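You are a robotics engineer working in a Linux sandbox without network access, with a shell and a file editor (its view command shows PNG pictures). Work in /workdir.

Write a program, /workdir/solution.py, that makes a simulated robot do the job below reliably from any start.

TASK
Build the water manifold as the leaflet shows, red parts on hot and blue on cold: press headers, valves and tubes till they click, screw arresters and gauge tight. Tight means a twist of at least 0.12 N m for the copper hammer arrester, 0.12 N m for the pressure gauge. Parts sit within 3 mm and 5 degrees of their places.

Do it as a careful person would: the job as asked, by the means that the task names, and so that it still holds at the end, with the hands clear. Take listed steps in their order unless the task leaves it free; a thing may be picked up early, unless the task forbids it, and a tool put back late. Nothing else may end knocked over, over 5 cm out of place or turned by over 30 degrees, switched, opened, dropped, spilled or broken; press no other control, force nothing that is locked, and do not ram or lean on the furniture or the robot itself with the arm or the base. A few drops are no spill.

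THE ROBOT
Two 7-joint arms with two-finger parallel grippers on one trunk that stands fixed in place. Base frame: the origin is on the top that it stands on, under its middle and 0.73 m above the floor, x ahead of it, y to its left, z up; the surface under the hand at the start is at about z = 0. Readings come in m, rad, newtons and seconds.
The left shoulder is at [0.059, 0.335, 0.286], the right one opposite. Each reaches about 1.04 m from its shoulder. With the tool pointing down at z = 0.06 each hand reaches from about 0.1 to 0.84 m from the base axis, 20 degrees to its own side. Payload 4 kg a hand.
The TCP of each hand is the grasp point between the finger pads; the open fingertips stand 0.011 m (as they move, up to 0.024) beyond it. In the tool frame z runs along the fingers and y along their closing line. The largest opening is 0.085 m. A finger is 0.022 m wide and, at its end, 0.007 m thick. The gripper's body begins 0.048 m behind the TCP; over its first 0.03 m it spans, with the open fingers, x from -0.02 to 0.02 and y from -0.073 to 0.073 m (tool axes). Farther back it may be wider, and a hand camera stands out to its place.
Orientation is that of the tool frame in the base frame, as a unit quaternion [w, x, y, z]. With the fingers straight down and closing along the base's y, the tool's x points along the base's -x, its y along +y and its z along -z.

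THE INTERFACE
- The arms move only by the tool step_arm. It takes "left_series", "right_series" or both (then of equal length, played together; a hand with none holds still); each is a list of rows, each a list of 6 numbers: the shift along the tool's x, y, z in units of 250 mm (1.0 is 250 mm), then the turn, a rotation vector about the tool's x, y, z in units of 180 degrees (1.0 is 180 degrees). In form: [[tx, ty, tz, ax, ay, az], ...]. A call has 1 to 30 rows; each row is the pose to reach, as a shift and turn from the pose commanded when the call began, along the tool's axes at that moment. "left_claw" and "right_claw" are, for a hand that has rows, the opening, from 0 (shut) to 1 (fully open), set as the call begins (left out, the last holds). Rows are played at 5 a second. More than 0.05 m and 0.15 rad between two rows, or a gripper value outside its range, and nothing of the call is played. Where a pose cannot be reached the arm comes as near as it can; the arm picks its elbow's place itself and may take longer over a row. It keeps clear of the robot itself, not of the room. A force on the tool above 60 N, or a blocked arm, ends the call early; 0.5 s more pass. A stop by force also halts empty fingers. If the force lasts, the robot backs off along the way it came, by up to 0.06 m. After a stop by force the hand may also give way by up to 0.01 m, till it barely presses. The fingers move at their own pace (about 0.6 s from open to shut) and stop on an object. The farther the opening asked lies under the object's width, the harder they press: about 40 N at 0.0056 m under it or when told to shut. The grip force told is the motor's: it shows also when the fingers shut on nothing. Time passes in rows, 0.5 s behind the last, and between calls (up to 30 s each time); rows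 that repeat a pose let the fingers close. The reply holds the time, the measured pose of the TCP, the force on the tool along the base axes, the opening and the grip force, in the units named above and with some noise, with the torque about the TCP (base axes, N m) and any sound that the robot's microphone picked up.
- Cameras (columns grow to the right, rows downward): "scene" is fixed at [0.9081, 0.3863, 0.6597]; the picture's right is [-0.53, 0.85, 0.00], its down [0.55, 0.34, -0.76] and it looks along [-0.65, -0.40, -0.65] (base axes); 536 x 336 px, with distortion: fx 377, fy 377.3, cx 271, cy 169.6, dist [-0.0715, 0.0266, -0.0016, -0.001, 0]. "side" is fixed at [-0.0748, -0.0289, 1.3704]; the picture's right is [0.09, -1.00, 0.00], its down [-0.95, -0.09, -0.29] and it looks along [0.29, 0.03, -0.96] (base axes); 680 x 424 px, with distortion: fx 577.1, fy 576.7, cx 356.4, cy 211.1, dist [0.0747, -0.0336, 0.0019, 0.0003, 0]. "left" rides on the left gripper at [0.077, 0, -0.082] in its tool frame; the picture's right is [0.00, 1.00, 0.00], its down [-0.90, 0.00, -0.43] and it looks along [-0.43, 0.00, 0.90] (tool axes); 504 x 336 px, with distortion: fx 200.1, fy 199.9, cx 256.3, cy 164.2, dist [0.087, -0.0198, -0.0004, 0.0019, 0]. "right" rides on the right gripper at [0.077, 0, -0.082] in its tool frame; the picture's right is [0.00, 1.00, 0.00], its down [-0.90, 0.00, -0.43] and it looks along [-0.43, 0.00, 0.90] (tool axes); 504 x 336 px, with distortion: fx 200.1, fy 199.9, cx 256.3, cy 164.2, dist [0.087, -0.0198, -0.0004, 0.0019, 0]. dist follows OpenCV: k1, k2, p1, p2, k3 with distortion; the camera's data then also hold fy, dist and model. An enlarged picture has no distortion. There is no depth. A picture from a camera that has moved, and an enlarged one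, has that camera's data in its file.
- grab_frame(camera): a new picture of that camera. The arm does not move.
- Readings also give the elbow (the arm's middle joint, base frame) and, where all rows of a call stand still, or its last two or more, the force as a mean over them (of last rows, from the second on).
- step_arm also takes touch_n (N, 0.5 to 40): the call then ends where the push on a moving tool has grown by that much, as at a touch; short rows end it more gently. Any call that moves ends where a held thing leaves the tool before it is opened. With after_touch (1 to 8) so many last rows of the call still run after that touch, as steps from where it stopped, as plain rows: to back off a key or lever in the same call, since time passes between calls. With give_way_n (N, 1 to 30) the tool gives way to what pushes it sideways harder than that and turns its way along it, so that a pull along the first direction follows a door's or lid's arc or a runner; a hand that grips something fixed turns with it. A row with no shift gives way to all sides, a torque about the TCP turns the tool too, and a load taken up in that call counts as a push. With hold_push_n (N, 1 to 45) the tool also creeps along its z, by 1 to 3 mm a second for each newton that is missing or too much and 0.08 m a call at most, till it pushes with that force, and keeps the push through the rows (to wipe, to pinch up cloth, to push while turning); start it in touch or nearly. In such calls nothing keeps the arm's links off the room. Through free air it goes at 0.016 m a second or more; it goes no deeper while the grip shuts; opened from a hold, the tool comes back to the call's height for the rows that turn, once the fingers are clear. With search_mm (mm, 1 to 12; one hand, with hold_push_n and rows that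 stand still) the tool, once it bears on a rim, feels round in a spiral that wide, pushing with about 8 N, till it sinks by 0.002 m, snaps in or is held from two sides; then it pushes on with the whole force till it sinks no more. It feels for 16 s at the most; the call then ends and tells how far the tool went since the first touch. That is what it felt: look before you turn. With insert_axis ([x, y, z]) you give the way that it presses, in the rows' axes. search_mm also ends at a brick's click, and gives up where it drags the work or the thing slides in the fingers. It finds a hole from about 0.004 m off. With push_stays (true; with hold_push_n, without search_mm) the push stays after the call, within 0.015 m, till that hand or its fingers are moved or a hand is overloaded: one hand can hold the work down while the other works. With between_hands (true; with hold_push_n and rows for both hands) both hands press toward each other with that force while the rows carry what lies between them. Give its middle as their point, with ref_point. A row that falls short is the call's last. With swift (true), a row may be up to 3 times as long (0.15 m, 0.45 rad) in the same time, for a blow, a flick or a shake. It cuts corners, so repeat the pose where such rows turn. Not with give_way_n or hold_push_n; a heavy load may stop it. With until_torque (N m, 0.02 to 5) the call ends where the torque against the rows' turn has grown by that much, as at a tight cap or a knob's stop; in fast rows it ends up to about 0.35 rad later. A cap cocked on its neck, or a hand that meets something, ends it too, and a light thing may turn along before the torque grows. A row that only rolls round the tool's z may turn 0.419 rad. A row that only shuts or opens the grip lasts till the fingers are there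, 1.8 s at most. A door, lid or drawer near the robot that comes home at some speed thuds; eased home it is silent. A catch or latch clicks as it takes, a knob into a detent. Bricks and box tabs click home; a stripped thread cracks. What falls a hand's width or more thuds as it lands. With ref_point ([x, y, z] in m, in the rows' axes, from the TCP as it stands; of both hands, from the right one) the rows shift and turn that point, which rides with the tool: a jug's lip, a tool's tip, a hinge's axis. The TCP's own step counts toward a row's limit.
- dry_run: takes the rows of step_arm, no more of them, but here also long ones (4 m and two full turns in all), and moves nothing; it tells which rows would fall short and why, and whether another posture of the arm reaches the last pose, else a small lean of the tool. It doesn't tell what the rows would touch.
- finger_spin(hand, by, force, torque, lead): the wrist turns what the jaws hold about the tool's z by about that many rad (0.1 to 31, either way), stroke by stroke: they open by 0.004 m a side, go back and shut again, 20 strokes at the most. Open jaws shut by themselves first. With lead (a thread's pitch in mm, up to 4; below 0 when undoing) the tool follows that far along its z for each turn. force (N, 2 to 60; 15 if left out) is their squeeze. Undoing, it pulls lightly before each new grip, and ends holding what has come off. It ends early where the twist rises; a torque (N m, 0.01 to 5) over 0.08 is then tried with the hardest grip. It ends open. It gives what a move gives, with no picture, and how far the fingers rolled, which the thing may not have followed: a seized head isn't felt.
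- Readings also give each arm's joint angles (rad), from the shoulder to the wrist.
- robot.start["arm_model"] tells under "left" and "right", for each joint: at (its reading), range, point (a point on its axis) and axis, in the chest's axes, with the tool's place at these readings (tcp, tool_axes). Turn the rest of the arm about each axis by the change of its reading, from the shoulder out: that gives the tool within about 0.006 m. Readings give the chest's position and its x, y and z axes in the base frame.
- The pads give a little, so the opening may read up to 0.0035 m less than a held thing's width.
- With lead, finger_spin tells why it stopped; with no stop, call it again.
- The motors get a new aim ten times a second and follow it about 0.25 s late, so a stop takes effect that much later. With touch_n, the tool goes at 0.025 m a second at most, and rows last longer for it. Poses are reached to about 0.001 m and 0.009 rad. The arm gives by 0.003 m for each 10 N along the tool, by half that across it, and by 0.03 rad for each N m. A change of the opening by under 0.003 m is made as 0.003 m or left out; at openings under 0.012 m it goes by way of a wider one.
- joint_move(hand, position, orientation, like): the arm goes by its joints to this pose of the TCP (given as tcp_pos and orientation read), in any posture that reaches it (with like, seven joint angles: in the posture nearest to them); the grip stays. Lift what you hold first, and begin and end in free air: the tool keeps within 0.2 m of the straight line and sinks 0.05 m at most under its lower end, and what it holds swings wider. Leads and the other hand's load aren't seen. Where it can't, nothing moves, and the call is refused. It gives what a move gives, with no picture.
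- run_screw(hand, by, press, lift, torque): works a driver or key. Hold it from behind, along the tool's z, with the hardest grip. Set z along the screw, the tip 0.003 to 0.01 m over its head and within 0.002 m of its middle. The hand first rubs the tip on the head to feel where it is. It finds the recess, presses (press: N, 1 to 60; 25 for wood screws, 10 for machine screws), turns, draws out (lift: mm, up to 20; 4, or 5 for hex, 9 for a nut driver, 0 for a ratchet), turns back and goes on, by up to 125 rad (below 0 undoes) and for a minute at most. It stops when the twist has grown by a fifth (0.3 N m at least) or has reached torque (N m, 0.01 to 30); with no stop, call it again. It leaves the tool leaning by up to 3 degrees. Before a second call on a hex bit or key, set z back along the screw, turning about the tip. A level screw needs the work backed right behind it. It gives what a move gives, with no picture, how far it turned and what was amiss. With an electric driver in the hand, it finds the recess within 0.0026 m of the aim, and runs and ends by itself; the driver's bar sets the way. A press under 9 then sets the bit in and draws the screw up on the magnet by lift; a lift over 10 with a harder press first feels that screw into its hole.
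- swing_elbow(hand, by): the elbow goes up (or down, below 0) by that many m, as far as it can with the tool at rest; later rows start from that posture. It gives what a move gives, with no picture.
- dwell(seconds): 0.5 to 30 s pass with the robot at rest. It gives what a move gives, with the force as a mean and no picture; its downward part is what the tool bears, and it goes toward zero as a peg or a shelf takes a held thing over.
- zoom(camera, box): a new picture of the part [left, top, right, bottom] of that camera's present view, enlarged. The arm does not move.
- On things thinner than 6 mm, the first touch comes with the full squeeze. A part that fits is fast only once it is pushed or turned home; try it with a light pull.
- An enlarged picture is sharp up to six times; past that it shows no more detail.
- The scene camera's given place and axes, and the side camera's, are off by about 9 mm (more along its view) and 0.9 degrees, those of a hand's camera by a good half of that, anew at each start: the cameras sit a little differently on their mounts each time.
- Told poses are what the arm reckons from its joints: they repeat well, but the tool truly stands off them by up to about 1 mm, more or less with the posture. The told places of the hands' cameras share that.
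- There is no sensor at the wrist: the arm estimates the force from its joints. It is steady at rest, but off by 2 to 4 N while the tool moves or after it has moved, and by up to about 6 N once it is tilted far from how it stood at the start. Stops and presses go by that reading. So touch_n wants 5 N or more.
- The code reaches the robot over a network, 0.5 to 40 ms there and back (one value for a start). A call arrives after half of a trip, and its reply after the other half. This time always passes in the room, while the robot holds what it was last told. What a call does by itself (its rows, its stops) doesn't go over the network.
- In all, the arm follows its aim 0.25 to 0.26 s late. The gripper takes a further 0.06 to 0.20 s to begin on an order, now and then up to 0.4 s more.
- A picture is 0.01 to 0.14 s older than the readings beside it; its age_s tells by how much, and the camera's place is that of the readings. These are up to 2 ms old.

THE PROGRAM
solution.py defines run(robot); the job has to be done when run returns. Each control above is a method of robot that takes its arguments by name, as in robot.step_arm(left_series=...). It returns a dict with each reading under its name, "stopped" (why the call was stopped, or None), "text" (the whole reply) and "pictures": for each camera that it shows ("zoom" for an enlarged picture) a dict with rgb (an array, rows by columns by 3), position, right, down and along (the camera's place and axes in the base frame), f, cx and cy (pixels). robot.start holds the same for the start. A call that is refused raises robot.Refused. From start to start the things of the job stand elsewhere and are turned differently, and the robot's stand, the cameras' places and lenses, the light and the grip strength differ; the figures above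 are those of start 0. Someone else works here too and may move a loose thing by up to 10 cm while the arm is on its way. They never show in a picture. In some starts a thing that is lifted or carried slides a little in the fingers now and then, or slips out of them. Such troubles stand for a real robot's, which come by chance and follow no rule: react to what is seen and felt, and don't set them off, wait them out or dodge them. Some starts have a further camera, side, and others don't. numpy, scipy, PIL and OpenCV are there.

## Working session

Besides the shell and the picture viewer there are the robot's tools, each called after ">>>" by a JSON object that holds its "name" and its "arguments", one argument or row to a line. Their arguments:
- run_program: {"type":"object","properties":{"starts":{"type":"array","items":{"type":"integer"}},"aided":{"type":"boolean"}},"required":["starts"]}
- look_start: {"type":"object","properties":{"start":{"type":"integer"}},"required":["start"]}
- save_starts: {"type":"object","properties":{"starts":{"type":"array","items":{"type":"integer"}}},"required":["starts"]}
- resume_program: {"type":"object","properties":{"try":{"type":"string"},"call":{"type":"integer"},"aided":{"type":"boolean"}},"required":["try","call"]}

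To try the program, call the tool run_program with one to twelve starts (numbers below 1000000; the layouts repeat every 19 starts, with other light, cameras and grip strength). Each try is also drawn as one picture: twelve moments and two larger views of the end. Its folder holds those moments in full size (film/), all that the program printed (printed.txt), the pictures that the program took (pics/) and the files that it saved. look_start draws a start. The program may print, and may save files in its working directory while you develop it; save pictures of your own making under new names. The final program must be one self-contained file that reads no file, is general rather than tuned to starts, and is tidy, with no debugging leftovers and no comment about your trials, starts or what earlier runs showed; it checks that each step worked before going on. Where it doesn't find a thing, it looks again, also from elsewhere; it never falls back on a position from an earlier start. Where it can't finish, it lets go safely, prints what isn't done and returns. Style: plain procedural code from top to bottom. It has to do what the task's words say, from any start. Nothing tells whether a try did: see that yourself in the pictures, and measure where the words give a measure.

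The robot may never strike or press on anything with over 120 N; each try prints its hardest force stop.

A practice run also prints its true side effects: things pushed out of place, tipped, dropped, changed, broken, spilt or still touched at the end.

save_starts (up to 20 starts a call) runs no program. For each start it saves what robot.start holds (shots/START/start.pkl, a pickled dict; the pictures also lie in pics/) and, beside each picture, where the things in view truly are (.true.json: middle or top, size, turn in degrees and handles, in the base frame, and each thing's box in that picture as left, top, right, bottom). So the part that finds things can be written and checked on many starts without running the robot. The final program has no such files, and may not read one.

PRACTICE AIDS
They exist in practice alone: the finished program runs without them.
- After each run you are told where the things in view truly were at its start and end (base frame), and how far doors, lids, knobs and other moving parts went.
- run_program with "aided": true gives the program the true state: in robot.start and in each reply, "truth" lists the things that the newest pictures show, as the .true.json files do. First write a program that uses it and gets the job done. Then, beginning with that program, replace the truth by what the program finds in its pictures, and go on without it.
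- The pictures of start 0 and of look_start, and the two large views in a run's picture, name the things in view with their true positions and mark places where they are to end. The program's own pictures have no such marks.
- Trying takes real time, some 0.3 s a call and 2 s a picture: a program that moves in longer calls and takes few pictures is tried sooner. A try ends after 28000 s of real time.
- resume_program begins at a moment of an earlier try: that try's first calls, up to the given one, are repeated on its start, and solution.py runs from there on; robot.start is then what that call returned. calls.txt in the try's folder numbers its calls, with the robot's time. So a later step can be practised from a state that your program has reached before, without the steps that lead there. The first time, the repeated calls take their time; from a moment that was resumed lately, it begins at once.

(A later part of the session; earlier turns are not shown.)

```bash
cd /workdir && cat src/h_job.py
```

```text
# ---------------------------------------------------------------- handling the parts

# Heights (m) of a part's foot over its place: where it meets the rim of what takes it, and where it bears before going home.
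RIM = {"header": 0.0163, "gauge": 0.01, "arrester": 0.01, "valve": 0.017, "tube": 0.017}
BEARS = {"header": 0.0015, "gauge": 0.006, "arrester": 0.006, "valve": 0.0012, "tube": 0.0012}


def lower(hand, pose, beyond=0.0):
    """Go down gently to a pose, or a little beyond, till something is touched. Returns how high above the pose the tool ended."""
    height = np.inf
    while True:
        stopped = move(hand, shift(z=-beyond) @ pose, touch_n=8)["stopped"]
        before, height = height, tool(hand)[2, 3] - pose[2, 3]
        if not stopped or height < 0.002 or height > before - 0.0015:
            return height


def headroom(pose, width, part):
    """How far a hand at this pose has to rise to have its fingers well above the part."""
    return corners(part)[:, 2].max() + 0.02 - apply(pose, gripper_balls(width)[:FINGER_POINTS, :3])[:, 2].min()


def lift_clear(hand, part):
    for _ in range(2):
        height = headroom(tool(hand), float(reading(hand, "gripper_width")), part)
        if height > 0.004:
            rise(hand, height, stride=0.012)


def measure(hand, part):
    """Correct a resting part's pose from a close picture. Returns whether it was there."""
    picture, before = take_of(hand, corners(part)), part["pose"]
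    share = fit([part], [picture], ANYHOW / 4 if perched(part) else ON_TABLE, reaches=(6, 4, 2.5, 1.5, 1))[0]
    note_known([picture], others(part))
    score = likeness(part["name"], part["pose"][None], [picture])[0]
    log("measure", part["name"], share, score, pp(inv(before) @ part["pose"]), error(part))  #dev
    if share < 0.4 or score < 0.3:
        part["pose"] = before
    return part["pose"] is not before


def recognise(part, pictures, spots, least):
    """The best sighting of a lost part: back in the hole or on the seat where it last was, on the table, or lying anyhow."""
    name, bare = part["name"], spots[clearance(as_balls(spots[:, None] + 0.012 * Z), others(None)) > 0]
    found = detect(name, 1, pictures, bare, least)
    found += rate(name, [polish(name, home, pictures, [], ON_TABLE) for home in part.get("homes", [])], pictures, ON_TABLE)
    if max([item["rating"] for item in found] + [0]) < 0.5:
        found += detect(name, 1, pictures, spots, least, ANYHOW)
    log("sightings", [(round(item["rating"], 2), perched(item), error(item)) for item in found])  #dev
    return max([item for item in found if item["rating"] > least], key=lambda item: item["rating"] * (1 - 0.15 * perched(item)), default=None)


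def find_again(part):
    """Look for a part that isn't where it was: round its last place first, then all over the table, and closer where in doubt."""
    part["lost"] = True
    point, pictures, spots = middle(part) * [1, 1, 0], [], apply(state["board"]["pose"], grid(*TABLE))
    rounds = [(functools.partial(look_at, point + 0.05 * yaws(3)[:, :3, 0], 0.3), 0.16, 0.36),
              (functools.partial(look_at, point - 0.13 * yaws(5)[:, :3, 0], 0.3), 0.3, 0.33)]
    rounds += [(functools.partial(look_round, distance, places), 2, min(least, 0.32)) for distance, places, least in SURVEY_VIEWS]
    for look, radius, least in rounds:
        pictures += look()
        found = pictures and recognise(part, pictures, spots[norm(spots - point, axis=1) < radius], 0.2)
        if found and found["rating"] < 0.5:
            closer = look_at([middle(found)] * 3, 0.24) or pictures
            found = recognise(part, closer, spots[norm((spots - middle(found))[:, :2], axis=1) < 0.07], least)
        if found:
            break
    else:
        raise Trouble(f"a {part['name']} was not found again")
    # Which end is which does not show, so a part is taken to have turned as little as it could.
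    before, moved = part["pose"], (middle(found) - middle(part)) * [1, 1, 0]
    poses = [found["pose"] @ flip for flip in (np.eye(4), END_OVER_END.get(part["kind"])) if flip is not None]
    pose = max(poses, key=lambda p: p[2, 1] * before[2, 1] + p[:3, 2] @ (0.5 * before[:3, 2] + 0.2 * moved / (norm(moved) + MM)))
    part.update(pose=pose, perched=perched(found), lost=False)
    log("found again", part["name"], perched(part), pp(pose), error(part))  #dev


def approach(hand, part, move_):
    """Bring the fingers over the part, look, and lower them. Returns the grasp, or None if the move has to be planned anew."""
    planned, width = part["pose"], move_.get("width", 0)
    park(other_hand(hand))
    open_to(hand, move_.get("opening", 0))
    lift = shift(z=headroom(move_["grasp"], width + 0.014, part))
    travel(hand, lift @ move_["grasp"], then=move_["grasp"])
    if not measure(hand, part):
        part["lost"] = True
        return None
    if part["kind"] in ROUND and abs(planned[2, 2]) > 0.98:
        part["pose"] = shift(*(part["pose"] - planned)[:3, 3]) @ planned
    grasp = part["pose"] @ inv(planned) @ move_["grasp"]
    if norm(rotvec(inv(grasp) @ move_["grasp"])) > 0.3 or not np.isfinite(pose_costs(hand, grasp[None], width, others(part))[0][0]):
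        return None
    move(hand, lift @ grasp)
    if lower(hand, grasp) > 0.003:
        raise Trouble(f"the fingers met something beside a {part['name']}")
    return grasp


def grip(hand, part, grasp, move_):
    """Shut the fingers on the part and lift it."""
    width = open_to(hand, 0)
    log("grip", part["name"], width * 1000, error(part))  #dev
    if abs(width - move_["width"]) > 0.004:
        open_to(hand, max(width + 0.007, move_["opening"]))
        raise Trouble(f"the grip on a {part['name']} failed")
    off = (inv(grasp) @ tool(hand))[:3, 3]
    part.update(hold=move_["hold"] @ shift(off[0], 0, off[2]), width=width, homes=[part["pose"]] if upright(part) else [], perched=False)
    rise(hand, 0.035, stride=0.012)
    check_grip(hand, part)


def holds(hand, part):
    return "hold" in part and reading(hand, "gripper_width") > part["width"] - 0.006


def check_grip(hand, part):
    part["pose"] = tool(hand) @ inv(part["hold"])
    if not holds(hand, part):
        raise Trouble(f"a {part['name']} slipped out of the fingers")


def check_hold(hand, part, picture):
    """See whether the part still sits in the fingers as it was taken, has slid down in them or has turned."""
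    expected, views = tool(hand) @ inv(part["hold"]), []
    for slide, sideways, tilt, doubt in ((0.01, 0.01, 0.01, 0), (6, 0.01, 0.01, 0.1), (5, 3, 6, 0.25)):
        part["pose"] = expected
        share = fit([part], [picture], np.r_[np.array([sideways, sideways, slide]) * MM, np.full(3, tilt * DEG)], reaches=(7, 4, 2.5, 1.5, 1))[0]
        views.append((share - doubt, part["pose"]))
    part["pose"] = max(views, key=lambda view_: view_[0])[1]
    part["hold"] = inv(part["pose"]) @ tool(hand)
    log("hold", np.round([v[0] for v in views], 2), pp(inv(expected) @ part["pose"]), error(part))  #dev


def let_go(hand, part, opening):
    """Open the fingers and lift them clear of the part."""
    part["pose"] = tool(hand) @ inv(part.pop("hold"))
    open_to(hand, opening)
    lift_clear(hand, part)


def set_down(hand, part, goal, opening, leeway_=0.014):
    travel(hand, shift(z=0.025) @ goal @ part["hold"], part, then=goal @ part["hold"])
    check_grip(hand, part)
    height = lower(hand, goal @ part["hold"], beyond=0.008)
    log("set down", part["name"], height * 1000)  #dev
    check_grip(hand, part)
    if height > leeway_:
        state["things"].append(thing("unknown", shift(*goal[:2, 3])))
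        rise(hand, 0.03)
        raise Trouble(f"the spot for a {part['name']} was not free")
    let_go(hand, part, opening)
    part["pose"] = goal


def put_away(hand, part, rest):
    """Set a held part down on a free spot, upright if its hold allows, else as it rested before."""
    for pose in (np.eye(4), rest):
        goals, costs = free_places(part, pose, part["pose"])
        place_costs, _, openings = pose_costs(hand, goals @ part["hold"], part["width"], others(part))
        if (pose @ part["hold"])[2, 2] < -0.3 and np.isfinite(costs + place_costs).any():
            best = (costs + place_costs).argmin()
            return set_down(hand, part, goals[best], openings[best], 0.03)
    raise Trouble(f"there is no free spot for a {part['name']}")


def push_aside(hand, part, grasp, move_):
    way = move_["way"] / norm(move_["way"])
    line = np.array([shift(*way * k * MM) @ grasp for k in range(40)])
    slack = (clearance(place_balls(line, gripper_balls(0)), [part]) < 0).argmax() * MM
    move(hand, shift(*move_["way"] + slack * way) @ grasp, stride=0.005, touch_n=15)
    move(hand, shift(*-0.004 * way) @ aim(hand))
    lift_clear(hand, part)
    part["pose"] = move_["goal"]
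    part["lost"] = perched(part) or not measure(hand, part)


def height_over(hand, part, goal):
    return (tool(hand) @ inv(part["hold"]))[2, 3] - goal[2, 3]


def press(hand, force, **options):
    """Push straight down with that force, then ease off."""
    step(hand, np.eye(4), rests=6, hold_push_n=force, insert_axis=(-tool(hand)[2, :3]).tolist(), **options)
    log("pressed", force, state["readings"].get("heard"), pp(tool(hand)), reading(hand, "contact_force"))  #dev
    rise(hand, max(reading(hand, "contact_force")[2] - 4, 0) / 2500)


def line_up(hand, part, goal, seat):
    """See a held tube's foot and the socket close under it in one picture. Returns the goal that brings the two together."""
    picture = take_of(hand, goal[:3, 3] + [0, 0, 0.019] + 0.017 * np.r_[np.eye(3), -np.eye(3)])
    part["pose"] = tool(hand) @ inv(part["hold"])
    before = part["pose"], seat["pose"]
    shares = fit([part, seat], [picture], np.array([2, 2, 0.02, 0.3, 0.3, 0.3]) * MM, reaches=(3, 2, 1.2, 0.8))
    offset = ((seat["pose"] - before[1]) - (part["pose"] - before[0]))[:3, 3] * [1, 1, 0]
    log("line up", np.round(shares, 2), (part["pose"] - before[0])[:2, 3] * 1000, (seat["pose"] - before[1])[:2, 3] * 1000)  #dev
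    part["pose"], seat["pose"] = before
    return shift(*offset) @ goal if min(shares) > 0.4 else goal


def insert(hand, part, goal, seat):
    """Bring the held part over its seat, line it up by sight and lower it in. Returns its goal as seen from there."""
    kind = part["kind"]
    for _ in range(3):
        travel(hand, shift(z=RIM[kind] + 0.022) @ goal @ part["hold"], part, then=goal @ part["hold"])
        check_grip(hand, part)
        picture = take_of(hand, np.r_[corners(part), goal[:3, 3] + 0.04 * np.r_[np.eye(3), -np.eye(3)]])
        check_hold(hand, part, picture)
        known = seat["pose"]
        share = fit([seat], [picture], np.array([1.5, 1.5, 0.02, 0.3, 0.3, 2]) * MM, reaches=(3, 2, 1.2, 1))[0]
        log("seat", seat["name"], share, pp(inv(known) @ seat["pose"]), error(seat))  #dev
        if share < 0.3:
            seat["pose"] = known
        goal = seat["pose"] @ inv(known) @ goal
        move(hand, shift(z=RIM[kind] + 0.007) @ goal @ part["hold"])
        aimed = goal
        if kind == "tube":
            aimed = line_up(hand, part, goal, seat)
            move(hand, shift(z=RIM[kind] + 0.005) @ aimed @ part["hold"])
        lower(hand, shift(z=BEARS[kind]) @ aimed @ part["hold"], beyond=0.008)
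        log("touch", part["name"], pp(inv(goal) @ tool(hand) @ inv(part["hold"])))  #dev
        if height_over(hand, part, goal) > BEARS[kind] + 0.0025:
            press(hand, 12, search_mm=4)
            log("searched", pp(inv(goal) @ tool(hand) @ inv(part["hold"])))  #dev
        check_grip(hand, part)
        if height_over(hand, part, goal) < BEARS[kind] + 0.0025:
            return goal
        rise(hand, 0.025, stride=0.01)
    raise Trouble(f"a {part['name']} would not go onto its seat")


def screw_tight(hand, part):
    """Turn the part till the twist is well over what is asked. Returns whether it came to that."""
    for _ in range(4):
        state["aim"].pop(hand, None)
        reply = call("finger_spin", hand=hand, by=25, force=15, torque=0.2, lead=2)
        log("spin", reply["stopped"], reply.get("fingers rolled"), pp(tool(hand)))  #dev
        if reply["stopped"]:
            break
    return "torque asked" in str(reply["stopped"])


def press_with_fingertips(hand, part):
    """Press a part home from above with the shut fingers."""
    top = part["shape"]["corners"][:, 2].max() - 0.021 * (part["name"] == "red header")
    poses = np.array([pinch(part["pose"] @ shift(z=top) @ heading @ turn(Y * lean * DEG), 0, 0) for heading in yaws(12) for lean in (0, 8, 16)])
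    costs = pose_costs(hand, poses, 0, others(part))[0] + 30 * (1 + poses[:, 2, 2]) - poses[:, :3, 0] @ tool(hand)[:3, 0]
    pose, clicks = poses[costs.argmin()], state["clicks"]
    open_to(hand, 0)
    travel(hand, shift(z=0.02) @ pose, then=pose)
    height = lower(hand, pose, beyond=0.005)
    log("fingertips", height * 1000)  #dev
    for force in (38, 45):
        if state["clicks"] == clicks and abs(height) < 0.005:
            press(hand, force)
    lift_clear(hand, part)


def straighten(hand, part, move_):
    """Turn a seated valve till its handle points as it should."""
    goal = part["pose"]
    for _ in range(3):
        if not measure(hand, part):
            break
        angle = rotvec(goal @ inv(part["pose"]))[2]
        if abs(angle) < 2 * DEG:
            break
        grasp = part["pose"] @ move_["hold"]
        open_to(hand, move_["release"])
        move(hand, shift(z=headroom(grasp, move_["release"], part)) @ grasp)
        if lower(hand, grasp) < 0.003:
            open_to(hand, 0)
            change = twist(shift(*part["pose"][:3, 3]), [0, 0, 0, 0, 0, angle])
            move(hand, change @ aim(hand), until_torque=0.6)
            log("straighten", angle / DEG, state["readings"]["stopped"], reading(hand, "moment"))  #dev
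            part["pose"] = change @ part["pose"]
            open_to(hand, move_["release"])
        lift_clear(hand, part)
    part["pose"] = goal


def fasten(hand, part, move_, seat):
    """Put the held part on its seat and press or screw it home."""
    clicks = state["clicks"]
    goal = insert(hand, part, move_["goal"], seat)
    if part["kind"] in SCREWED:
        part["loose"] = not screw_tight(hand, part)
    elif state["clicks"] == clicks:
        press(hand, 30)
    let_go(hand, part, move_["release"])
    part["pose"] = goal
    if part["kind"] not in SCREWED:
        if state["clicks"] == clicks:
            press_with_fingertips(hand, part)
        part["loose"] = state["clicks"] == clicks
    if part["loose"] and part["kind"] in END_OVER_END:
        part["pose"] = goal @ END_OVER_END[part["kind"]]
    elif part["kind"] == "valve":
        straighten(hand, part, move_)
    log("fastened", part["name"], not part["loose"], error(part))  #dev


def carry_out(part, move_, seat):
    """Make one planned move with a part. If it goes wrong, leave the hand empty and clear."""
    log("move", part["name"], move_["aim"], move_["hand"], move_["cost"], pp(move_["grasp"]), "->", pp(move_["goal"]))  #dev
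    hand = state["hand"] = move_["hand"]
    hold, rest = inv(part["pose"]) @ move_["grasp"], as_it_rests(part)
    try:
        grasp = approach(hand, part, move_)
        if grasp is None:
            return
        if move_["aim"] == "push":
            return push_aside(hand, part, grasp, move_)
        grip(hand, part, grasp, move_)
        if move_["aim"] == "table":
            set_down(hand, part, move_["goal"], move_["release"])
        else:
            part["homes"].append(shift(z=BEARS[part["kind"]]) @ move_["goal"])
            fasten(hand, part, move_, seat)
    except Trouble as trouble:
        print("Trying again:", trouble)
        log("TROUBLE", trouble)  #dev
        if "hold" not in part or holds(hand, part):
            part.setdefault("tried", []).append((hand, hold))
        recover(hand, part, rest)


def recover(hand, part, rest):
    """After a move that went wrong: put the part down if it is still held, else note that it has to be looked for."""
    try:
        if holds(hand, part):
            put_away(hand, part, rest)
    except Trouble:
        if holds(hand, part):
            raise
    if "hold" in part:
        part.update(pose=tool(hand) @ inv(part.pop("hold")), lost=True)
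    lift_clear(hand, part)


def mount(name, seat, place):
    """Mount one part of this name at a place given in its seat's frame. Returns the part."""
    for _ in range(25):
        snap()  #dev
        for part in state["things"]:
            if part.get("lost"):
                find_again(part)
        target = seat["pose"] @ place
        parts = [item for item in state["things"] if item.get("loose") and item["name"] == name]
        for part in sorted(parts, key=lambda item: norm(middle(item) - target[:3, 3]) - abs(item["pose"][2, 2])):
            move_ = plan_move(part, target)
            if np.isfinite(move_["cost"]):
                break
        else:
            raise Trouble(f"no {name} can be taken")
        carry_out(part, move_, seat)
        if not part["loose"]:
            return part
    raise Trouble(f"a {name} could not be mounted")


def make_room(steps):
    """Fetch out the parts that the growing manifold would shut in."""
    planned = {"board": state["board"]}
    for label, name, seat, place in steps:
        planned[label] = thing(name, planned[seat]["pose"] @ place)
    fixed = [item for item in state["things"] if not item.get("loose") or item["kind"] == "tube"]
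    for part in [item for item in state["things"] if item.get("loose") and item["kind"] in ("valve", "arrester")] * 3:
        ahead = list(itertools.takewhile(lambda item: item["kind"] != "tube", planned.values()))
        target = [item for item in ahead if item["name"] == part["name"]][-1]
        if not upright(part) and ease(part, fixed + ahead[:[item is target for item in ahead].index(True)]) > 8:
            move_ = plan_move(part, target["pose"])
            if np.isfinite(move_["cost"]):
                carry_out(part, move_, None)
            if part.get("lost"):
                find_again(part)


# ---------------------------------------------------------------- the job

def leaflet_steps():
    """In order: what each step is called, its part, what that sits on, and its place there (valve handles to the front)."""
    def on_port(label, name, colour, index):
        return label, name, f"{colour} header", shift(0, PORTS[colour][index] * MM, 0.034) @ turn(Z * np.pi)

    rows = [(colour, k) for colour in ("blue", "red") for k in (1, 2, 3)]
    return ([(f"{colour} header", f"{colour} header", "board", shift(ROW_X[colour] * MM, 0, 0.018)) for colour in ("blue", "red")]
            + [on_port("gauge", "gauge", "blue", 0), on_port("cold arrester", "arrester", "blue", 1), on_port("hot arrester", "arrester", "red", 0)]
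            + [on_port(f"{colour} valve {k}", f"{colour} valve", colour, k - 4) for colour, k in rows]
            + [(f"{colour} tube {k}", f"{colour} tube", f"{colour} valve {k}", shift(z=0.042)) for colour, k in rows])


def build():
    done = state["done"]
    if not done:
        survey()
        make_room(leaflet_steps())
    done["board"] = state["board"]
    for label, name, seat, place in leaflet_steps():
        if label not in done:
            done[label] = mount(name, done[seat], place)
    for hand in HANDS:
        park(hand)


def run(robot):
    state.update(robot=robot, readings=dict(robot.start), aim={}, clicks=0, done={}, things=[thing("stand", np.eye(4))], mount={})
    restore()  #dev
    for hand in HANDS:
        if hand in state["mount"]: continue  #dev
        lens = robot.start["pictures"][hand]
        eye = shift(*lens["position"])
        eye[:3, :3] = Rotation.from_matrix(np.c_[lens["right"], lens["down"], lens["along"]]).as_matrix()
        state["mount"][hand] = inv(tool(hand)) @ eye
    try:
        build()
    except Trouble as trouble:
        print("Not done:", trouble)
    finally:  #dev
        dump()  #dev
```

```bash
cd /workdir && cat src/a_base.py src/b_shapes.py src/c_kin.py
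```

```text
import functools
import itertools

import cv2
import numpy as np
from scipy.sparse.csgraph import dijkstra
from scipy.spatial import ConvexHull
from scipy.spatial.transform import Rotation

MM = 0.001
DEG = np.pi / 180
X, Y, Z = np.eye(3)
HANDS = ("left", "right")
inv = np.linalg.inv
norm = np.linalg.norm
state = {}


class Trouble(Exception):
    """A step did not work out."""


def shift(x=0.0, y=0.0, z=0.0):
    pose = np.eye(4)
    pose[:3, 3] = x, y, z
    return pose


def turn(vector):
    pose = np.eye(4)
    pose[:3, :3] = cv2.Rodrigues(np.asarray(vector, float))[0]
    return pose


def apply(pose, points):
    return points @ np.swapaxes(pose[..., :3, :3], -1, -2) + pose[..., None, :3, 3]


def rotvec(pose):
    return Rotation.from_matrix(pose[:3, :3]).as_rotvec()


def spins(axis, angles):
    """Rotation matrices about one coordinate axis (0, 1 or 2) for an array of angles."""
    i, j = (axis + 1) % 3, (axis + 2) % 3
    result = np.zeros(np.shape(angles) + (3, 3))
    result[..., axis, axis] = 1
    result[..., i, i] = result[..., j, j] = np.cos(angles)
    result[..., j, i] = np.sin(angles)
    result[..., i, j] = -np.sin(angles)
    return result


def yaws(count):
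    return np.array([turn(Z * 2 * np.pi * k / count) for k in range(count)])


def slants(count):
    """Turns that spread the z axis evenly over all directions."""
    return np.array([turn(Z * 2.39996 * k) @ turn(Y * np.arccos(1 - 2 * k / (count - 1))) for k in range(count)])


DOWN = turn(Y * np.pi)


# ---------------------------------------------------------------- what things look like (mm)

def solid(points, colour, round_=False, sharp=True):
    """A convex piece of a thing. Only sharp pieces are used for measuring outlines."""
    hull = ConvexHull(np.asarray(points, float) * MM)
    return dict(points=hull.points[hull.vertices], faces=hull.points[hull.simplices], normals=hull.equations[:, :3],
                planes=np.unique(hull.equations.round(6), axis=0), centre=(hull.max_bound + hull.min_bound) / 2,
                half=(hull.max_bound - hull.min_bound) / 2, colour=colour, round=round_, sharp=sharp)


def block(xs, ys, zs, colour=None, radius=0.0, sharp=True):
    inner = np.array(list(itertools.product(*[(min(a) + radius, max(a) - radius) for a in (xs, ys, zs)])))
    ball = np.array([d / norm(d) for d in np.array(list(itertools.product((-1.0, 0, 1), repeat=3))) if d.any()])
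    return solid((inner[:, None] + radius * ball).reshape(-1, 3), colour, sharp=sharp)


def lathe(profile, colour=None, x=0.0, y=0.0, sides=32, sharp=True):
    angles = np.arange(sides) * 2 * np.pi / sides
    return solid([(x + r * np.cos(a), y + r * np.sin(a), z) for z, r in profile for a in angles], colour, True, sharp)


def spread(pieces, solids):
    """Points spread over these pieces where they are outside all the solids, and the normals there."""
    random, faces = np.random.default_rng(0), np.concatenate([piece["faces"] for piece in pieces])
    area = norm(np.cross(faces[:, 1] - faces[:, 0], faces[:, 2] - faces[:, 0]), axis=1)
    chosen = random.choice(len(faces), 400, p=area / area.sum())
    points = (faces[chosen] * random.dirichlet([1, 1, 1], 400)[..., None]).sum(1)
    normals = np.concatenate([piece["normals"] for piece in pieces])[chosen]
    outer = np.all([((points + MM * normals) @ s["planes"][:, :3].T + s["planes"][:, 3]).max(1) > 0 for s in solids], axis=0)
    return points[outer], normals[outer]


def shape(*solids):
    hull = np.concatenate([piece["points"] for piece in solids])
    centre = (hull.max(0) + hull.min(0)) / 2
    return dict(solids=solids, corners=hull, centre=centre, radius=norm(hull - centre, axis=1).max(),
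                skin=np.r_[spread(solids, solids)[0][:140], [piece["centre"] for piece in solids]])


PORTS = {"red": (-82.5, -27.5, 27.5, 82.5), "blue": (-110, -55, 0, 55, 110)}
HEADER_END = {"red": 116, "blue": 143.5}
ROW_X = {"red": -43, "blue": 43}
RACK_SLOTS = (-60, 0, 60)


def header_shape(colour):
    """Origin under the middle, the three copper stubs toward +y, the brass studs toward -y."""
    ports, end = PORTS[colour], HEADER_END[colour]
    return shape(block((-15, 15), (-end, end), (0, 30), "dark", 3),
                 *[block((-15.3, 15.3), (y + 26, y + 29), (0, 30.3), colour, 1.4, sharp=False) for y in ports[:-1]],
                 *[lathe([(30, 12.2), (34, 12.2)], "brass", y=y, sides=6) for y in ports],
                 *[lathe([(34, 5.8), (44, 5.8)], "brass", y=y) for y in ports[:-3]],
                 *[lathe([(34, 7.9), (49.5, 7.9), (51, 6.4)], "copper", y=y) for y in ports[-3:]])


def valve_shape(colour):
    """The handle points along +x."""
    return shape(lathe([(0, 12.45), (3, 12.45)]), lathe([(57, 12.45), (60, 12.45)]),
                 lathe([(3, 12.7), (19, 12.7), (24, 9.3)], "brass"), lathe([(36, 9.3), (41, 12.7), (57, 12.7)], "brass"),
                 block((-10.5, 10.5), (-10.5, 10.5), (22.5, 37.5), "brass", 2.5),
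                 block((10, 18), (-4.8, 4.8), (25.2, 34.8), "brass", 2, sharp=False),
                 block((17.8, 25.2), (-5.9, 5.9), (12, 48), colour, 3))


def plank(x, y, top):
    """A piece of wood. It is measured by the edges of its top, for its foot lies in shadow."""
    return block((-x, x), (-y, y), (top - 0.2, top), "wood"), block((-x, x), (-y, y), (0, top - 0.2), sharp=False)


def clip_solids(colour, end):
    x, y = ROW_X[colour], end * HEADER_END[colour]
    return [block((x - 19.9, x - 15.5), (y - end * 21.7, y), (15.5, 34.3), colour, sharp=False),
            block((x + 15.5, x + 19.9), (y - end * 21.7, y), (15.5, 34.3), colour, sharp=False),
            block((x - 19.9, x + 19.9), (y + end * 0.5, y + end * 4.4), (15.5, 34.3), colour, sharp=False),
            block((x - 19.9, x + 19.9), (y - end * 21.7, y + end * 4.4), (15.5, 18), colour, sharp=False)]


SHAPES = {
    "board": shape(*plank(80, 165, 15.5), *[s for colour in ROW_X for end in (-1, 1) for s in clip_solids(colour, end)]),
    "rack": shape(*plank(90, 20, 26)),
    "gauge": shape(lathe([(0, 11.7), (13, 11.7)], "brass"), lathe([(13, 8), (27, 8)], "brass"),
                   lathe([(27, 24), (46, 24), (47.7, 22.3)], sharp=False), lathe([(47.7, 22), (48, 22)], "white")),
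    "arrester": shape(lathe([(0, 11.5), (13, 11.5)], "brass", sharp=False), lathe([(13, 6.5), (17, 6.5)], "brass"),
                      lathe([(17, 8), (22, 13.45), (92.3, 13.45), (99.5, 8.9)], "copper")),
}
for tint in PORTS:
    SHAPES[tint + " header"] = header_shape(tint)
    SHAPES[tint + " valve"] = valve_shape(tint)
    SHAPES[tint + " tube"] = shape(lathe([(0, 7), (2, 8), (88, 8), (90, 7)], tint), lathe([(-0.1, 5.8), (0, 5.8)]), lathe([(90, 5.8), (90.1, 5.8)]))
    SHAPES[tint + " rack"] = shape(*SHAPES["rack"]["solids"], *[lathe([(26, 8), (94, 8), (96, 7)], tint, x=x) for x in RACK_SLOTS])

# The robot's own mast and arm bases in the base frame; round the board, the leaflet and the neighbouring work.
SHAPES["stand"] = shape(lathe([(0, 52), (60, 52)]), block((-90, 85), (-32, 32), (35, 100)), block((-300, 30), (-30, 30), (100, 900)),
                        *[lathe([(z0, r), (z1, r)], x=60, y=y) for y in (-330, 330) for z0, z1, r in ((0, 170, 49), (170, 370, 62))])
SHAPES["leaflet"] = shape(block((0, 60), (-213, 213), (0, 308)))
SHAPES["neighbours"] = shape(block((171, 248), (-1000, -393), (0, 14)), block((171, 248), (-1000, -410), (0, 47)),
                             block((255, 440), (-1000, -530), (0, 270)), block((-30, 130), (-1000, -435), (0, 10)))
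SHAPES["unknown"] = shape(lathe([(0, 30), (30, 30)]))
LEAFLET_PLACE = shift(0.236) @ turn(Y * 30 * DEG)
TABLE = np.array([[-0.36, -0.56], [0.435, 0.368]])


def thing(name, pose):
    return dict(name=name, kind=name.split()[-1], shape=SHAPES[name], pose=pose)


def middle(item):
    return apply(item["pose"], item["shape"]["centre"][None])[0]


def corners(item):
    return apply(item["pose"], item["shape"]["corners"])


def on_table(points, margin):
    return (np.abs(apply(inv(state["board"]["pose"]), points)[..., :2] - TABLE.mean(0)) < np.ptp(TABLE, axis=0) / 2 - margin).all(-1)


def fingertip(width):
    """How far the fingertips stand beyond the TCP at this opening."""
    return np.sqrt(0.05715 ** 2 - (width / 2 - 0.0047) ** 2) - 0.0324


FINGER_POINTS = 48


def gripper_balls(width):
    """Balls (x, y, z, radius in the tool frame) that stand for the hand, with more margin away from the fingers."""
    y, z = width / 2 / MM, fingertip(width) / MM
    finger = [(x, y + out, z - back, 0) for x in (-11, -4, 4, 11)
              for out, back in ((0, 0), (7, 0), (13, 6), (13, 18), (13, 30), (0, 18))]
    links = [(x, *ball) for x in (-9, 9) for ball in ((y + 11, z - 38, 10), (y + 23, z - 48, 11), (y / 2 + 40, -55, 13), (59, -76, 14))]
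    links += [(0, 23, -69, 22), (0, 23, -88, 24), (-38, 12, -103, 24), (55, 25, -155, 28)]
    body = [(0, 0, -69, 22), (0, 0, -115, 43), (0, 0, -148, 44), (55, 0, -115, 18), (81.5, 0, -100, 26)]
    body += [(0, 0, -back, 56) for back in (190, 230, 270, 310)]
    return np.concatenate([np.multiply(half, [1, side, 1, 1]) for half in (finger, links) for side in (1, -1)] + [body]) * MM


def gripper_thing(pose, width):
    """The fingers as a hand camera sees them."""
    y, z = width / 2 / MM, fingertip(width) / MM
    pad = list(itertools.product((-11, 11), (y, y + 7), (z - 37.5, z - 0.7)))
    back = [(x, *p) for x in (-7.5, 7.5) for p in ((y + 1, z - 1), (y + 7, z - 1), (y + 13.5, z - 7), (y + 13.5, z - 38), (y + 1, z - 38))]
    link = [(x, *p) for x in (-20, 20) for p in ((y, z - 42), (y + 16, z - 33), (y + 34, z - 45), (72, -80), (0, -50))]
    return dict(pose=pose, shape=dict(solids=[solid(np.multiply(p, [1, side, 1]), "pad" if p is pad else None, sharp=p is pad)
                                              for p in (pad, back, link) for side in (-1, 1)]))


def clearance(balls, things):
    """Least gap between each set of balls (..., n, 4) and the things or the table top."""
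    points, radii = balls[..., :3].reshape(-1, 3), balls[..., 3].ravel()
    gap = np.minimum(points[:, 2] + 0.004 - radii, 0.05)
    for item in things:
        near = np.flatnonzero(norm(points - middle(item), axis=1) < item["shape"]["radius"] + radii + 0.04)
        local = apply(inv(item["pose"]), points[near])
        for piece in item["shape"]["solids"] if len(near) else ():
            out = np.abs(local - piece["centre"])
            if piece["round"]:
                out = np.c_[norm(out[:, :2], axis=1), np.full(len(out), -1.0), out[:, 2]]
            out = out - piece["half"]
            gap[near] = np.minimum(gap[near], norm(np.maximum(out, 0), axis=1) + np.minimum(out.max(1), 0) - radii[near])
    return gap.reshape(balls.shape[:-1]).min(-1)


def as_balls(points, radius=0.0):
    return np.concatenate([points, np.full(points.shape[:-1] + (1,), radius)], -1)


def place_balls(poses, balls):
    centres = apply(poses, balls[:, :3])
    return np.concatenate([centres, np.broadcast_to(balls[:, 3:], centres.shape[:-1] + (1,))], -1)


# ---------------------------------------------------------------- the arms

UPPER_ARM, FOREARM, HAND = 0.4208, 0.3143, 0.3095
SIDE = {"left": 1, "right": -1}
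SHOULDER = {hand: np.array([0.06, 0.33 * side, 0.286]) for hand, side in SIDE.items()}
JOINT_SIGNS = {"left": np.array([-1, 1, 1, 1, 1, 1, 1]), "right": np.array([1, 1, -1, 1, -1, 1, -1])}
JOINT_LOW = np.array([-3.054, -2.199, -3.054, 0.035, -3.054, -2.042, -3.054])
JOINT_HIGH = np.array([3.054, 2.199, 3.054, 2.531, 3.054, 2.042, 3.054])
FLANGE = np.diag([-1.0, -1.0, 1.0])


def link_offset(hand, shoulder_axes, elbow_axes):
    """The links of an arm stand a little to the side of each other."""
    return SIDE[hand] * (0.0117 * shoulder_axes[..., 1] - 0.0131 * elbow_axes[..., 1])


def forward(hand, joints):
    """Tool poses for an array of joint angles, and balls that stand for the upper arm and forearm."""
    a = np.moveaxis(joints * JOINT_SIGNS[hand], -1, 0)
    upper = spins(2, a[0]) @ spins(1, a[1])
    fore = upper @ spins(2, a[2]) @ spins(1, a[3])
    axes = fore @ spins(2, a[4]) @ spins(1, a[5]) @ spins(2, a[6]) @ FLANGE
    elbow = SHOULDER[hand] + UPPER_ARM * upper[..., 2]
    wrist = elbow + FOREARM * fore[..., 2] + link_offset(hand, upper, fore)
    pose = np.zeros(axes.shape[:-2] + (4, 4))
    pose[..., :3, :3], pose[..., :3, 3], pose[..., 3, 3] = axes, wrist + HAND * axes[..., 2], 1
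    links = [elbow + k * (SHOULDER[hand] - elbow) for k in (0, 0.2, 0.4, 0.6)] + [elbow + k * (wrist - elbow) for k in (0.25, 0.5, 0.75)]
    return pose, as_balls(np.stack(links, -2), 0.07)


def postures(hand, poses):
    """Joint angles for each tool pose, over elbow places and both wrist bends, and how awkward each is."""
    poses = poses.reshape(-1, 1, 4, 4)
    swivel, offset = np.linspace(-1.5, 1.5, 13)[:, None], 0
    for _ in range(2):
        line = poses[..., :3, 3] - HAND * poses[..., :3, 2] - SHOULDER[hand] - offset
        span = norm(line, axis=-1, keepdims=True)
        line = line / span
        up = Z - 0.2 * X - line * (line @ (Z - 0.2 * X))[..., None]
        up /= norm(up, axis=-1, keepdims=True)
        along = np.clip((UPPER_ARM ** 2 - FOREARM ** 2 + span ** 2) / (2 * span), -UPPER_ARM, UPPER_ARM)
        elbow = along * line + np.sqrt(UPPER_ARM ** 2 - along ** 2) * (np.cos(swivel) * up + np.sin(swivel) * np.cross(line, up))
        ahead = np.where((elbow * line)[..., :2].sum(-1) > 0, 1, -1)
        a1 = np.arctan2(ahead * elbow[..., 1], ahead * elbow[..., 0])
        a2 = ahead * np.arccos(np.clip(elbow[..., 2] / UPPER_ARM, -1, 1))
        upper = spins(2, a1) @ spins(1, a2)
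        forearm = np.einsum("...ji,...j->...i", upper, span * line - elbow)
        a3 = np.arctan2(forearm[..., 1], forearm[..., 0])
        a4 = np.arctan2(norm(forearm[..., :2], axis=-1), forearm[..., 2])
        fore = upper @ spins(2, a3) @ spins(1, a4)
        offset = link_offset(hand, upper, fore)
    rest = np.swapaxes(fore, -1, -2) @ poses[..., :3, :3] @ FLANGE
    joints, costs = [], []
    for bend in (1, -1):
        a5 = np.arctan2(bend * rest[..., 1, 2], bend * rest[..., 0, 2])
        a6 = bend * np.arccos(np.clip(rest[..., 2, 2], -1, 1))
        a7 = np.arctan2(bend * rest[..., 2, 1], -bend * rest[..., 2, 0])
        joints.append(np.stack([a1, a2, a3, a4, a5, a6, a7], -1) * JOINT_SIGNS[hand])
        room = np.minimum(joints[-1] - JOINT_LOW, JOINT_HIGH - joints[-1]) / [0.3, 0.2, 0.3, 0.12, 0.3, 0.2, 0.25]
        cost = 0.4 * swivel[:, 0] ** 2 + 0.15 * (a3 ** 2 + a5 ** 2) + 0.05 * a1 ** 2 + 0.4 * (bend < 0)
        cost = cost + 4 * (np.maximum(1 - room, 0) ** 2).sum(-1) + 30 * np.maximum(span[..., 0] - 0.69, 0)
        cost = cost + 10 * np.maximum(-0.15 - elbow[..., 0], 0) + 10 * np.maximum(0.1 - elbow[..., 2], 0)
        costs.append(np.where((room.min(-1) > 0.15) & (span[..., 0] < 0.727), cost, np.inf))
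    return np.concatenate(joints, 1), np.concatenate(costs, 1)
```

```bash
cd /workdir && cat src/d_motion.py src/dev.py
```

```text
# ---------------------------------------------------------------- moving

def call(control, **arguments):
    """Use a control of the robot and keep its readings."""
    reply = getattr(state["robot"], control)(**arguments)
    state["readings"].update(reply)
    state["clicks"] += "snap" in str(reply.get("heard")) or "click" in str(reply.get("heard"))
    trace(control, arguments, reply)  #dev
    return reply


def reading(hand, name):
    return np.array(state["readings"][f"{hand}_{name}"], float)


def tool(hand):
    pose = shift(*reading(hand, "tcp_pos"))
    pose[:3, :3] = Rotation.from_quat(np.roll(reading(hand, "orientation"), -1)).as_matrix()
    return pose


def aim(hand):
    """The commanded pose; after a stop or a push it is not known, and the measured one stands in."""
    return state["aim"].get(hand, tool(hand))


def step(hand, change, stride=0.03, rests=0, **options):
    """Move the tool straight by a change of pose given in its own axes."""
    offset, rotation = change[:3, 3], rotvec(change)
    count = int(np.clip(np.ceil(max(norm(offset) / stride, norm(rotation) / 0.12)), 1, 30 - rests))
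    rows = [np.r_[offset / 0.25, rotation / np.pi] * min(k / count, 1) for k in range(1, count + rests + 1)]
    before = state["aim"].pop(hand, None)
    reply = call("step_arm", **{hand + "_series": np.array(rows).tolist()}, **options)
    if before is not None and not reply["stopped"] and "hold_push_n" not in options and "out of reach" not in reply["text"]:
        state["aim"][hand] = before @ change
    return reply


def move(hand, pose, **options):
    return step(hand, inv(aim(hand)) @ pose, **options)


def rise(hand, height, **options):
    return move(hand, shift(z=height) @ aim(hand), **options)


def open_to(hand, width):
    """Set the fingers and return the opening that they came to."""
    step(hand, np.eye(4), **{hand + "_claw": float(np.clip(width / 0.085, 0, 1))})
    return float(reading(hand, "gripper_width"))


def others(part):
    return [item for item in state["things"] if item is not part and not item.get("lost")]


def other_hand(hand):
    return HANDS[hand == "left"]


def other_arm(hand):
    other = other_hand(hand)
    pose, links = forward(other, reading(other, "joint angles"))
    balls = np.r_[links, [[*(pose[:3, 3] - back * pose[:3, 2]), 0.08] for back in (0.03, 0.13, 0.22, 0.31)]]
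    columns = [dict(centre=ball[:3], half=np.full(3, ball[3]), round=True) for ball in balls]
    return dict(pose=np.eye(4), shape=dict(solids=columns, centre=np.zeros(3), radius=2))


def stretch_is_clear(hand, start, goal, balls, things):
    """Check a straight stretch in joint space; near its ends it may be as tight as the ends are."""
    poses, links = forward(hand, np.linspace(start, goal, int(np.abs(goal - start).max() / 0.04) + 4))
    gap = clearance(place_balls(poses, balls), things)
    needed = np.full(len(gap), 0.025)
    for end in (0, -1):
        needed = np.minimum(needed, min(gap[end], 0.02) - 0.002 + 0.1 * norm(poses[:, :3, 3] - poses[end, :3, 3], axis=1))
    if (gap <= needed).any():
        return False
    gap = clearance(links[:, [0, 1, 2, 4, 5, 6]], things)
    return (gap > min(gap[0] - 0.003, 0)).all()


def nearest_postures(hand, poses, joints):
    """For each tool pose the posture nearest to the given one, and how far the joints turn to it."""
    options, cost = postures(hand, poses)
    change = np.abs(options - joints).max(-1) + np.where(np.isfinite(cost), 0, np.inf)
    return options[np.arange(len(options)), change.argmin(1)], change.min(1)


def exits(hand, joints, balls, things):
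    """The posture itself and those that the tool gets to from it in a straight line, up or backward, with the distances."""
    pose = forward(hand, joints)[0]
    least = min(clearance(place_balls(pose[None], balls), things)[0] - 0.001, 0.003)
    ways = [(0.0, joints)]
    for way in (Z, -pose[:3, 2])[:1 + (pose[2, 2] > -0.98)]:
        line = np.array([shift(*way * 0.01 * k) @ pose for k in range(29)])
        clear = np.minimum.accumulate(clearance(place_balls(line, balls), things)) > least
        posture = joints
        for k in (2, 5, 9, 14, 20, 28):
            (posture,), (change,) = nearest_postures(hand, line[k], posture)
            if not clear[k] or change > 0.7:
                break
            ways.append((0.01 * k, posture))
    return ways


def waypoints(hand, start, goal, balls, things):
    """Postures in free air between start and goal: beside the straight line as low as they can be, above it, and at random."""
    ends = forward(hand, np.array([start, goal]))[0][:, :3, 3] * [1, 1, 0]
    offsets = np.r_[np.zeros((1, 3)), 0.11 * yaws(6)[:, :3, 0], 0.22 * yaws(8)[:, :3, 0]]
    found = [(start + goal) / 2 + np.random.default_rng(0).normal(0, 0.4, (30, 7))]
    for share in np.linspace(0, 1, 5):
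        between = start + share * (goal - start)
        poses = np.tile(forward(hand, between)[0], (len(offsets), 16, 1, 1))
        poses[..., :3, 3] = ends[0] + share * (ends[1] - ends[0]) + offsets[:, None] + np.linspace(0.05, 0.425, 16)[:, None] * Z
        lowest = (clearance(place_balls(poses, balls), things) > 0.027).argmax(1)
        joints, change = nearest_postures(hand, np.r_[poses[np.arange(len(offsets)), lowest], poses[0, 4::3]], between)
        found.append(joints[change < 1.2])
    found = np.clip(np.concatenate(found), JOINT_LOW + 0.05, JOINT_HIGH - 0.05)
    return found[clearance(place_balls(forward(hand, found)[0], balls), things) > 0.02]


def find_way(hand, start, goal, balls, things, laden):
    """Postures from start to goal: straight out, through the air in joint space and straight in.
    A load is carried low and over the bare table where that can be done."""
    outs, ins = exits(hand, start, balls, things), exits(hand, goal, balls, things)
    for (_, a), (_, b) in sorted(itertools.product(outs, ins), key=lambda pair: pair[0][0] + pair[1][0]):
        if not laden and stretch_is_clear(hand, a, b, balls, things):
            return [a, b]
    nodes = np.r_[[joints for _, joints in outs + ins], waypoints(hand, start, goal, balls, things)]
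    first, second = np.triu_indices(len(nodes), 1)
    poses = forward(hand, np.linspace(nodes[first], nodes[second], 9, axis=1))[0]
    line, risk = poses[..., :3, 3], 1
    if laden:
        crowded = clearance(as_balls(line[:, 1:, None] * [1, 1, 0] + 0.025 * Z, 0.02), things) < 0
        risk = 1 + line[:, 1:, 2] / 0.05 + 6 * (crowded | ~on_table(line[:, 1:], 0.05))
    cost = (norm(np.diff(line, axis=1), axis=2) * risk).sum(1) + 0.1 * np.abs(nodes[first] - nodes[second]).max(1) + 0.05
    cost[clearance(place_balls(poses[:, 2:-2:2], balls[::11]), things).min(1) < 0] = np.inf
    graph = np.full((len(nodes) + 2,) * 2, np.inf)
    graph[first, second] = graph[second, first] = cost
    graph[-2, :len(outs)] = [0.01 + 5 * distance for distance, _ in outs]
    graph[len(outs):len(outs + ins), -1] = [0.01 + 5 * distance for distance, _ in ins]
    checked = set()
    for _ in range(400):
        before, path = dijkstra(graph, indices=len(nodes), return_predecessors=True)[1], [len(nodes) + 1]
        while before[path[0]] >= 0:
            path.insert(0, before[path[0]])
        for a, b in zip(path[1:-2], path[2:-1]):
            if (a, b) not in checked and not stretch_is_clear(hand, nodes[a], nodes[b], balls, things):
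                graph[a, b] = graph[b, a] = np.inf
                break
            checked.add((a, b))
        else:
            return list(nodes[path[1:-1]])
    return []


def go_to_posture(hand, start, joints, pose=None):
    """One straight stretch in joint space, halved where the tool would swing wide or dip."""
    line = forward(hand, np.linspace(start, joints, 11))[0][:, :3, 3]
    if norm(line - np.linspace(line[0], line[-1], 11), axis=1).max() > 0.15 or line[:, 2].min() < line[[0, -1], 2].min() - 0.035:
        go_to_posture(hand, start, (start + joints) / 2)
        start = (start + joints) / 2
        return go_to_posture(hand, start, joints, pose)
    pose = forward(hand, joints)[0] if pose is None else pose
    quaternion = np.roll(Rotation.from_matrix(pose[:3, :3]).as_quat(), 1)
    reply = call("joint_move", hand=hand, position=pose[:3, 3].tolist(), orientation=quaternion.tolist(), like=joints.tolist())
    state["aim"][hand] = pose
    if reply["stopped"] or norm(tool(hand)[:3, 3] - pose[:3, 3]) > 0.01:
        del state["aim"][hand]
        raise Trouble(f"the {hand} arm was stopped on its way: {reply['stopped']}")


def glide(hand, pose, balls, things):
    """Go straight to a pose, feeling the way where it is narrow."""
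    narrow = clearance(place_balls(np.linspace(aim(hand), pose, 12), balls), things).min() < 0.008
    if move(hand, pose, stride=0.02, **dict(touch_n=14) if narrow else {})["stopped"]:
        raise Trouble(f"the {hand} hand met something on its way")


def travel(hand, pose, load=None, then=None):
    """Go to a pose by a clear way. The load is a held part; then is a pose to be reached from there in a straight line."""
    balls = gripper_balls(reading(hand, "gripper_width"))
    if load is not None:
        balls = np.r_[balls, as_balls(apply(inv(load["hold"]), load["shape"]["skin"]), 0.004)]
    things = others(load) + [other_arm(hand)]
    options, cost = postures(hand, np.array([pose, pose if then is None else then]))
    cost = cost.sum(0) + 0.4 * np.abs(options[0] - reading(hand, "joint angles")).max(1)
    for choice in [k for k in np.argsort(cost)[:6] if np.isfinite(cost[k])]:
        start, goal = reading(hand, "joint angles"), options[0, choice]
        path = find_way(hand, start, goal, balls, things, load is not None)
        if not path:
            continue
        if not np.array_equal(path[0], start):
            glide(hand, forward(hand, path[0])[0] @ inv(forward(hand, start)[0]) @ aim(hand), balls, things)
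        try:
            for here, there in zip(path, path[1:]):
                go_to_posture(hand, here, there, pose if np.array_equal(there, goal) else None)
        except state["robot"].Refused:
            log("refused", hand, here, there, sys.exc_info()[1])  #dev
            continue
        if not np.array_equal(path[-1], goal):
            glide(hand, pose, balls, things)
        return
    snap(dict(hand=hand, pose=pose, then=then, load=load and load["name"]))  #dev
    raise Trouble(f"no clear way for the {hand} arm")


def park(hand):
    """Fold an arm away to its own side."""
    joints = np.array([1.2 * SIDE[hand], 0.0, 0.0, 1.55, 0.0, 1.59, 0.0]) * JOINT_SIGNS[hand]
    pose = forward(hand, joints)[0]
    if norm(tool(hand)[:3, 3] - pose[:3, 3]) > 0.03:
        travel(hand, pose)


import pickle, sys, time, warnings
warnings.filterwarnings('ignore', 'Gimbal')
np.set_printoptions(precision=3, suppress=True, linewidth=200)
LOG = []
VERBOSE = False
PICS = []
def log(*a):
    LOG.append('%4d ' % len(TRACE) + '%6.1f ' % state.get('readings', {}).get('clock', 0) + ' '.join(('%.3f' % x if isinstance(x, (float, np.floating)) else str(x)) for x in a))
def pp(T):
    return '(%.1f %.1f %.1f | %.1f %.1f %.1f)' % (*T[:3, 3] * 1000, *Rotation.from_matrix(T[:3, :3]).as_euler('ZYX', degrees=True))
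def keep(hand, shot):
    PICS.append(dict(hand=hand, tool=tool(hand), f=shot['f'], cx=shot['cx'], cy=shot['cy'], width=float(reading(hand, 'gripper_width')), tag='', mount=state['mount'][hand].copy(), clock=state['readings']['clock'],
                     known=[(t['name'], t['pose'].copy(), t.get('hold')) for t in state['things'] if 'name' in t and not t.get('lost')], rgb=shot['rgb']))
TRACE = []
def trace(control, a, r):
    h = a.get('hand') or a.get('camera') or ('left' if 'left_series' in a else 'right')
    if control == 'zoom':
        TRACE.append('%4d zoom pic %d' % (len(TRACE) + 1, len(PICS))); return
    opts = {k: (round(v, 3) if isinstance(v, float) else v) for k, v in a.items() if not isinstance(v, list) and k != 'hand'}
    extra = [l for l in r['text'].split('\n') if not l.startswith(('left_', 'right_', 'chest', 'clock', 'left joints', 'right joints', 'stops so far', 'stopped', 'truth'))]
    TRACE.append('%4d %6.1f %s %s %s %s F%s w%.1f %s %s' % (len(TRACE) + 1, r['clock'], control[:6], h[0], opts or '', pp(tool(h)), r[h + '_contact_force'], r[h + '_gripper_width'] * 1000, (r['stopped'] or '')[:110], ' '.join(extra)[:250]))
def dump():
    open('log.txt', 'w').write('\n'.join(LOG) + '\n')
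    open('trace.txt', 'w').write('\n'.join(TRACE) + '\n')
    pickle.dump(PICS, open('pics.pkl', 'wb'))
    pickle.dump(SNAPS, open('snaps.pkl', 'wb'))
SNAPS = []
TRUTH = {}
def error(item):
    """nearest true thing of that kind in the newest truth"""
    T = [t for t in state['readings'].get('truth') or [] if item['kind'] in t['name']]
    if not T: return ''
    c = corners(item); m = (apply(item['pose'], item['shape']['centre'][None]))[0]
    t = min(T, key=lambda t: norm(np.array(t['centre']) - m))
    return 'E[%.1f %.1f %.1f y%.0f t%.0f z%s]' % (*(m - t['centre']) * 1000, t['yaw'], t['tilt'], [round(v * 1000) for v in t['foot_top_z']])
RESUME = None
def snap(extra=None):
    for t in state['things']:
        if 'name' in t and t['shape'] is SHAPES['rack']: t['name'] = 'rack'
    slim = [{k: v for k, v in t.items() if k != 'shape'} for t in state['things']]
    idx = {id(t): i for i, t in enumerate(state['things'])}
    SNAPS.append(pickle.dumps(dict(call=len(TRACE), things=slim, done={k: idx[id(v)] for k, v in state['done'].items()}, mount=state['mount'], aim=state['aim'], hand=state.get('hand'), extra=extra,
        readings={k: v for k, v in state['readings'].items() if k.startswith(('left_', 'right_', 'clock'))})))
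def unsnap(S):
    state['things'] = [dict(t, shape=SHAPES[t['name']]) for t in S['things']]
    state['done'] = {k: state['things'][i] for k, i in S['done'].items()}; state['board'] = state['things'][1]
    state.update(mount=S['mount'], aim=S['aim'])
    if S['hand']: state['hand'] = S['hand']
def restore():
    if RESUME:
        S = pickle.loads(RESUME); unsnap(S); TRACE.extend([''] * S['call'])
        state['robot'].start['pictures'].update(S['lens'])
```

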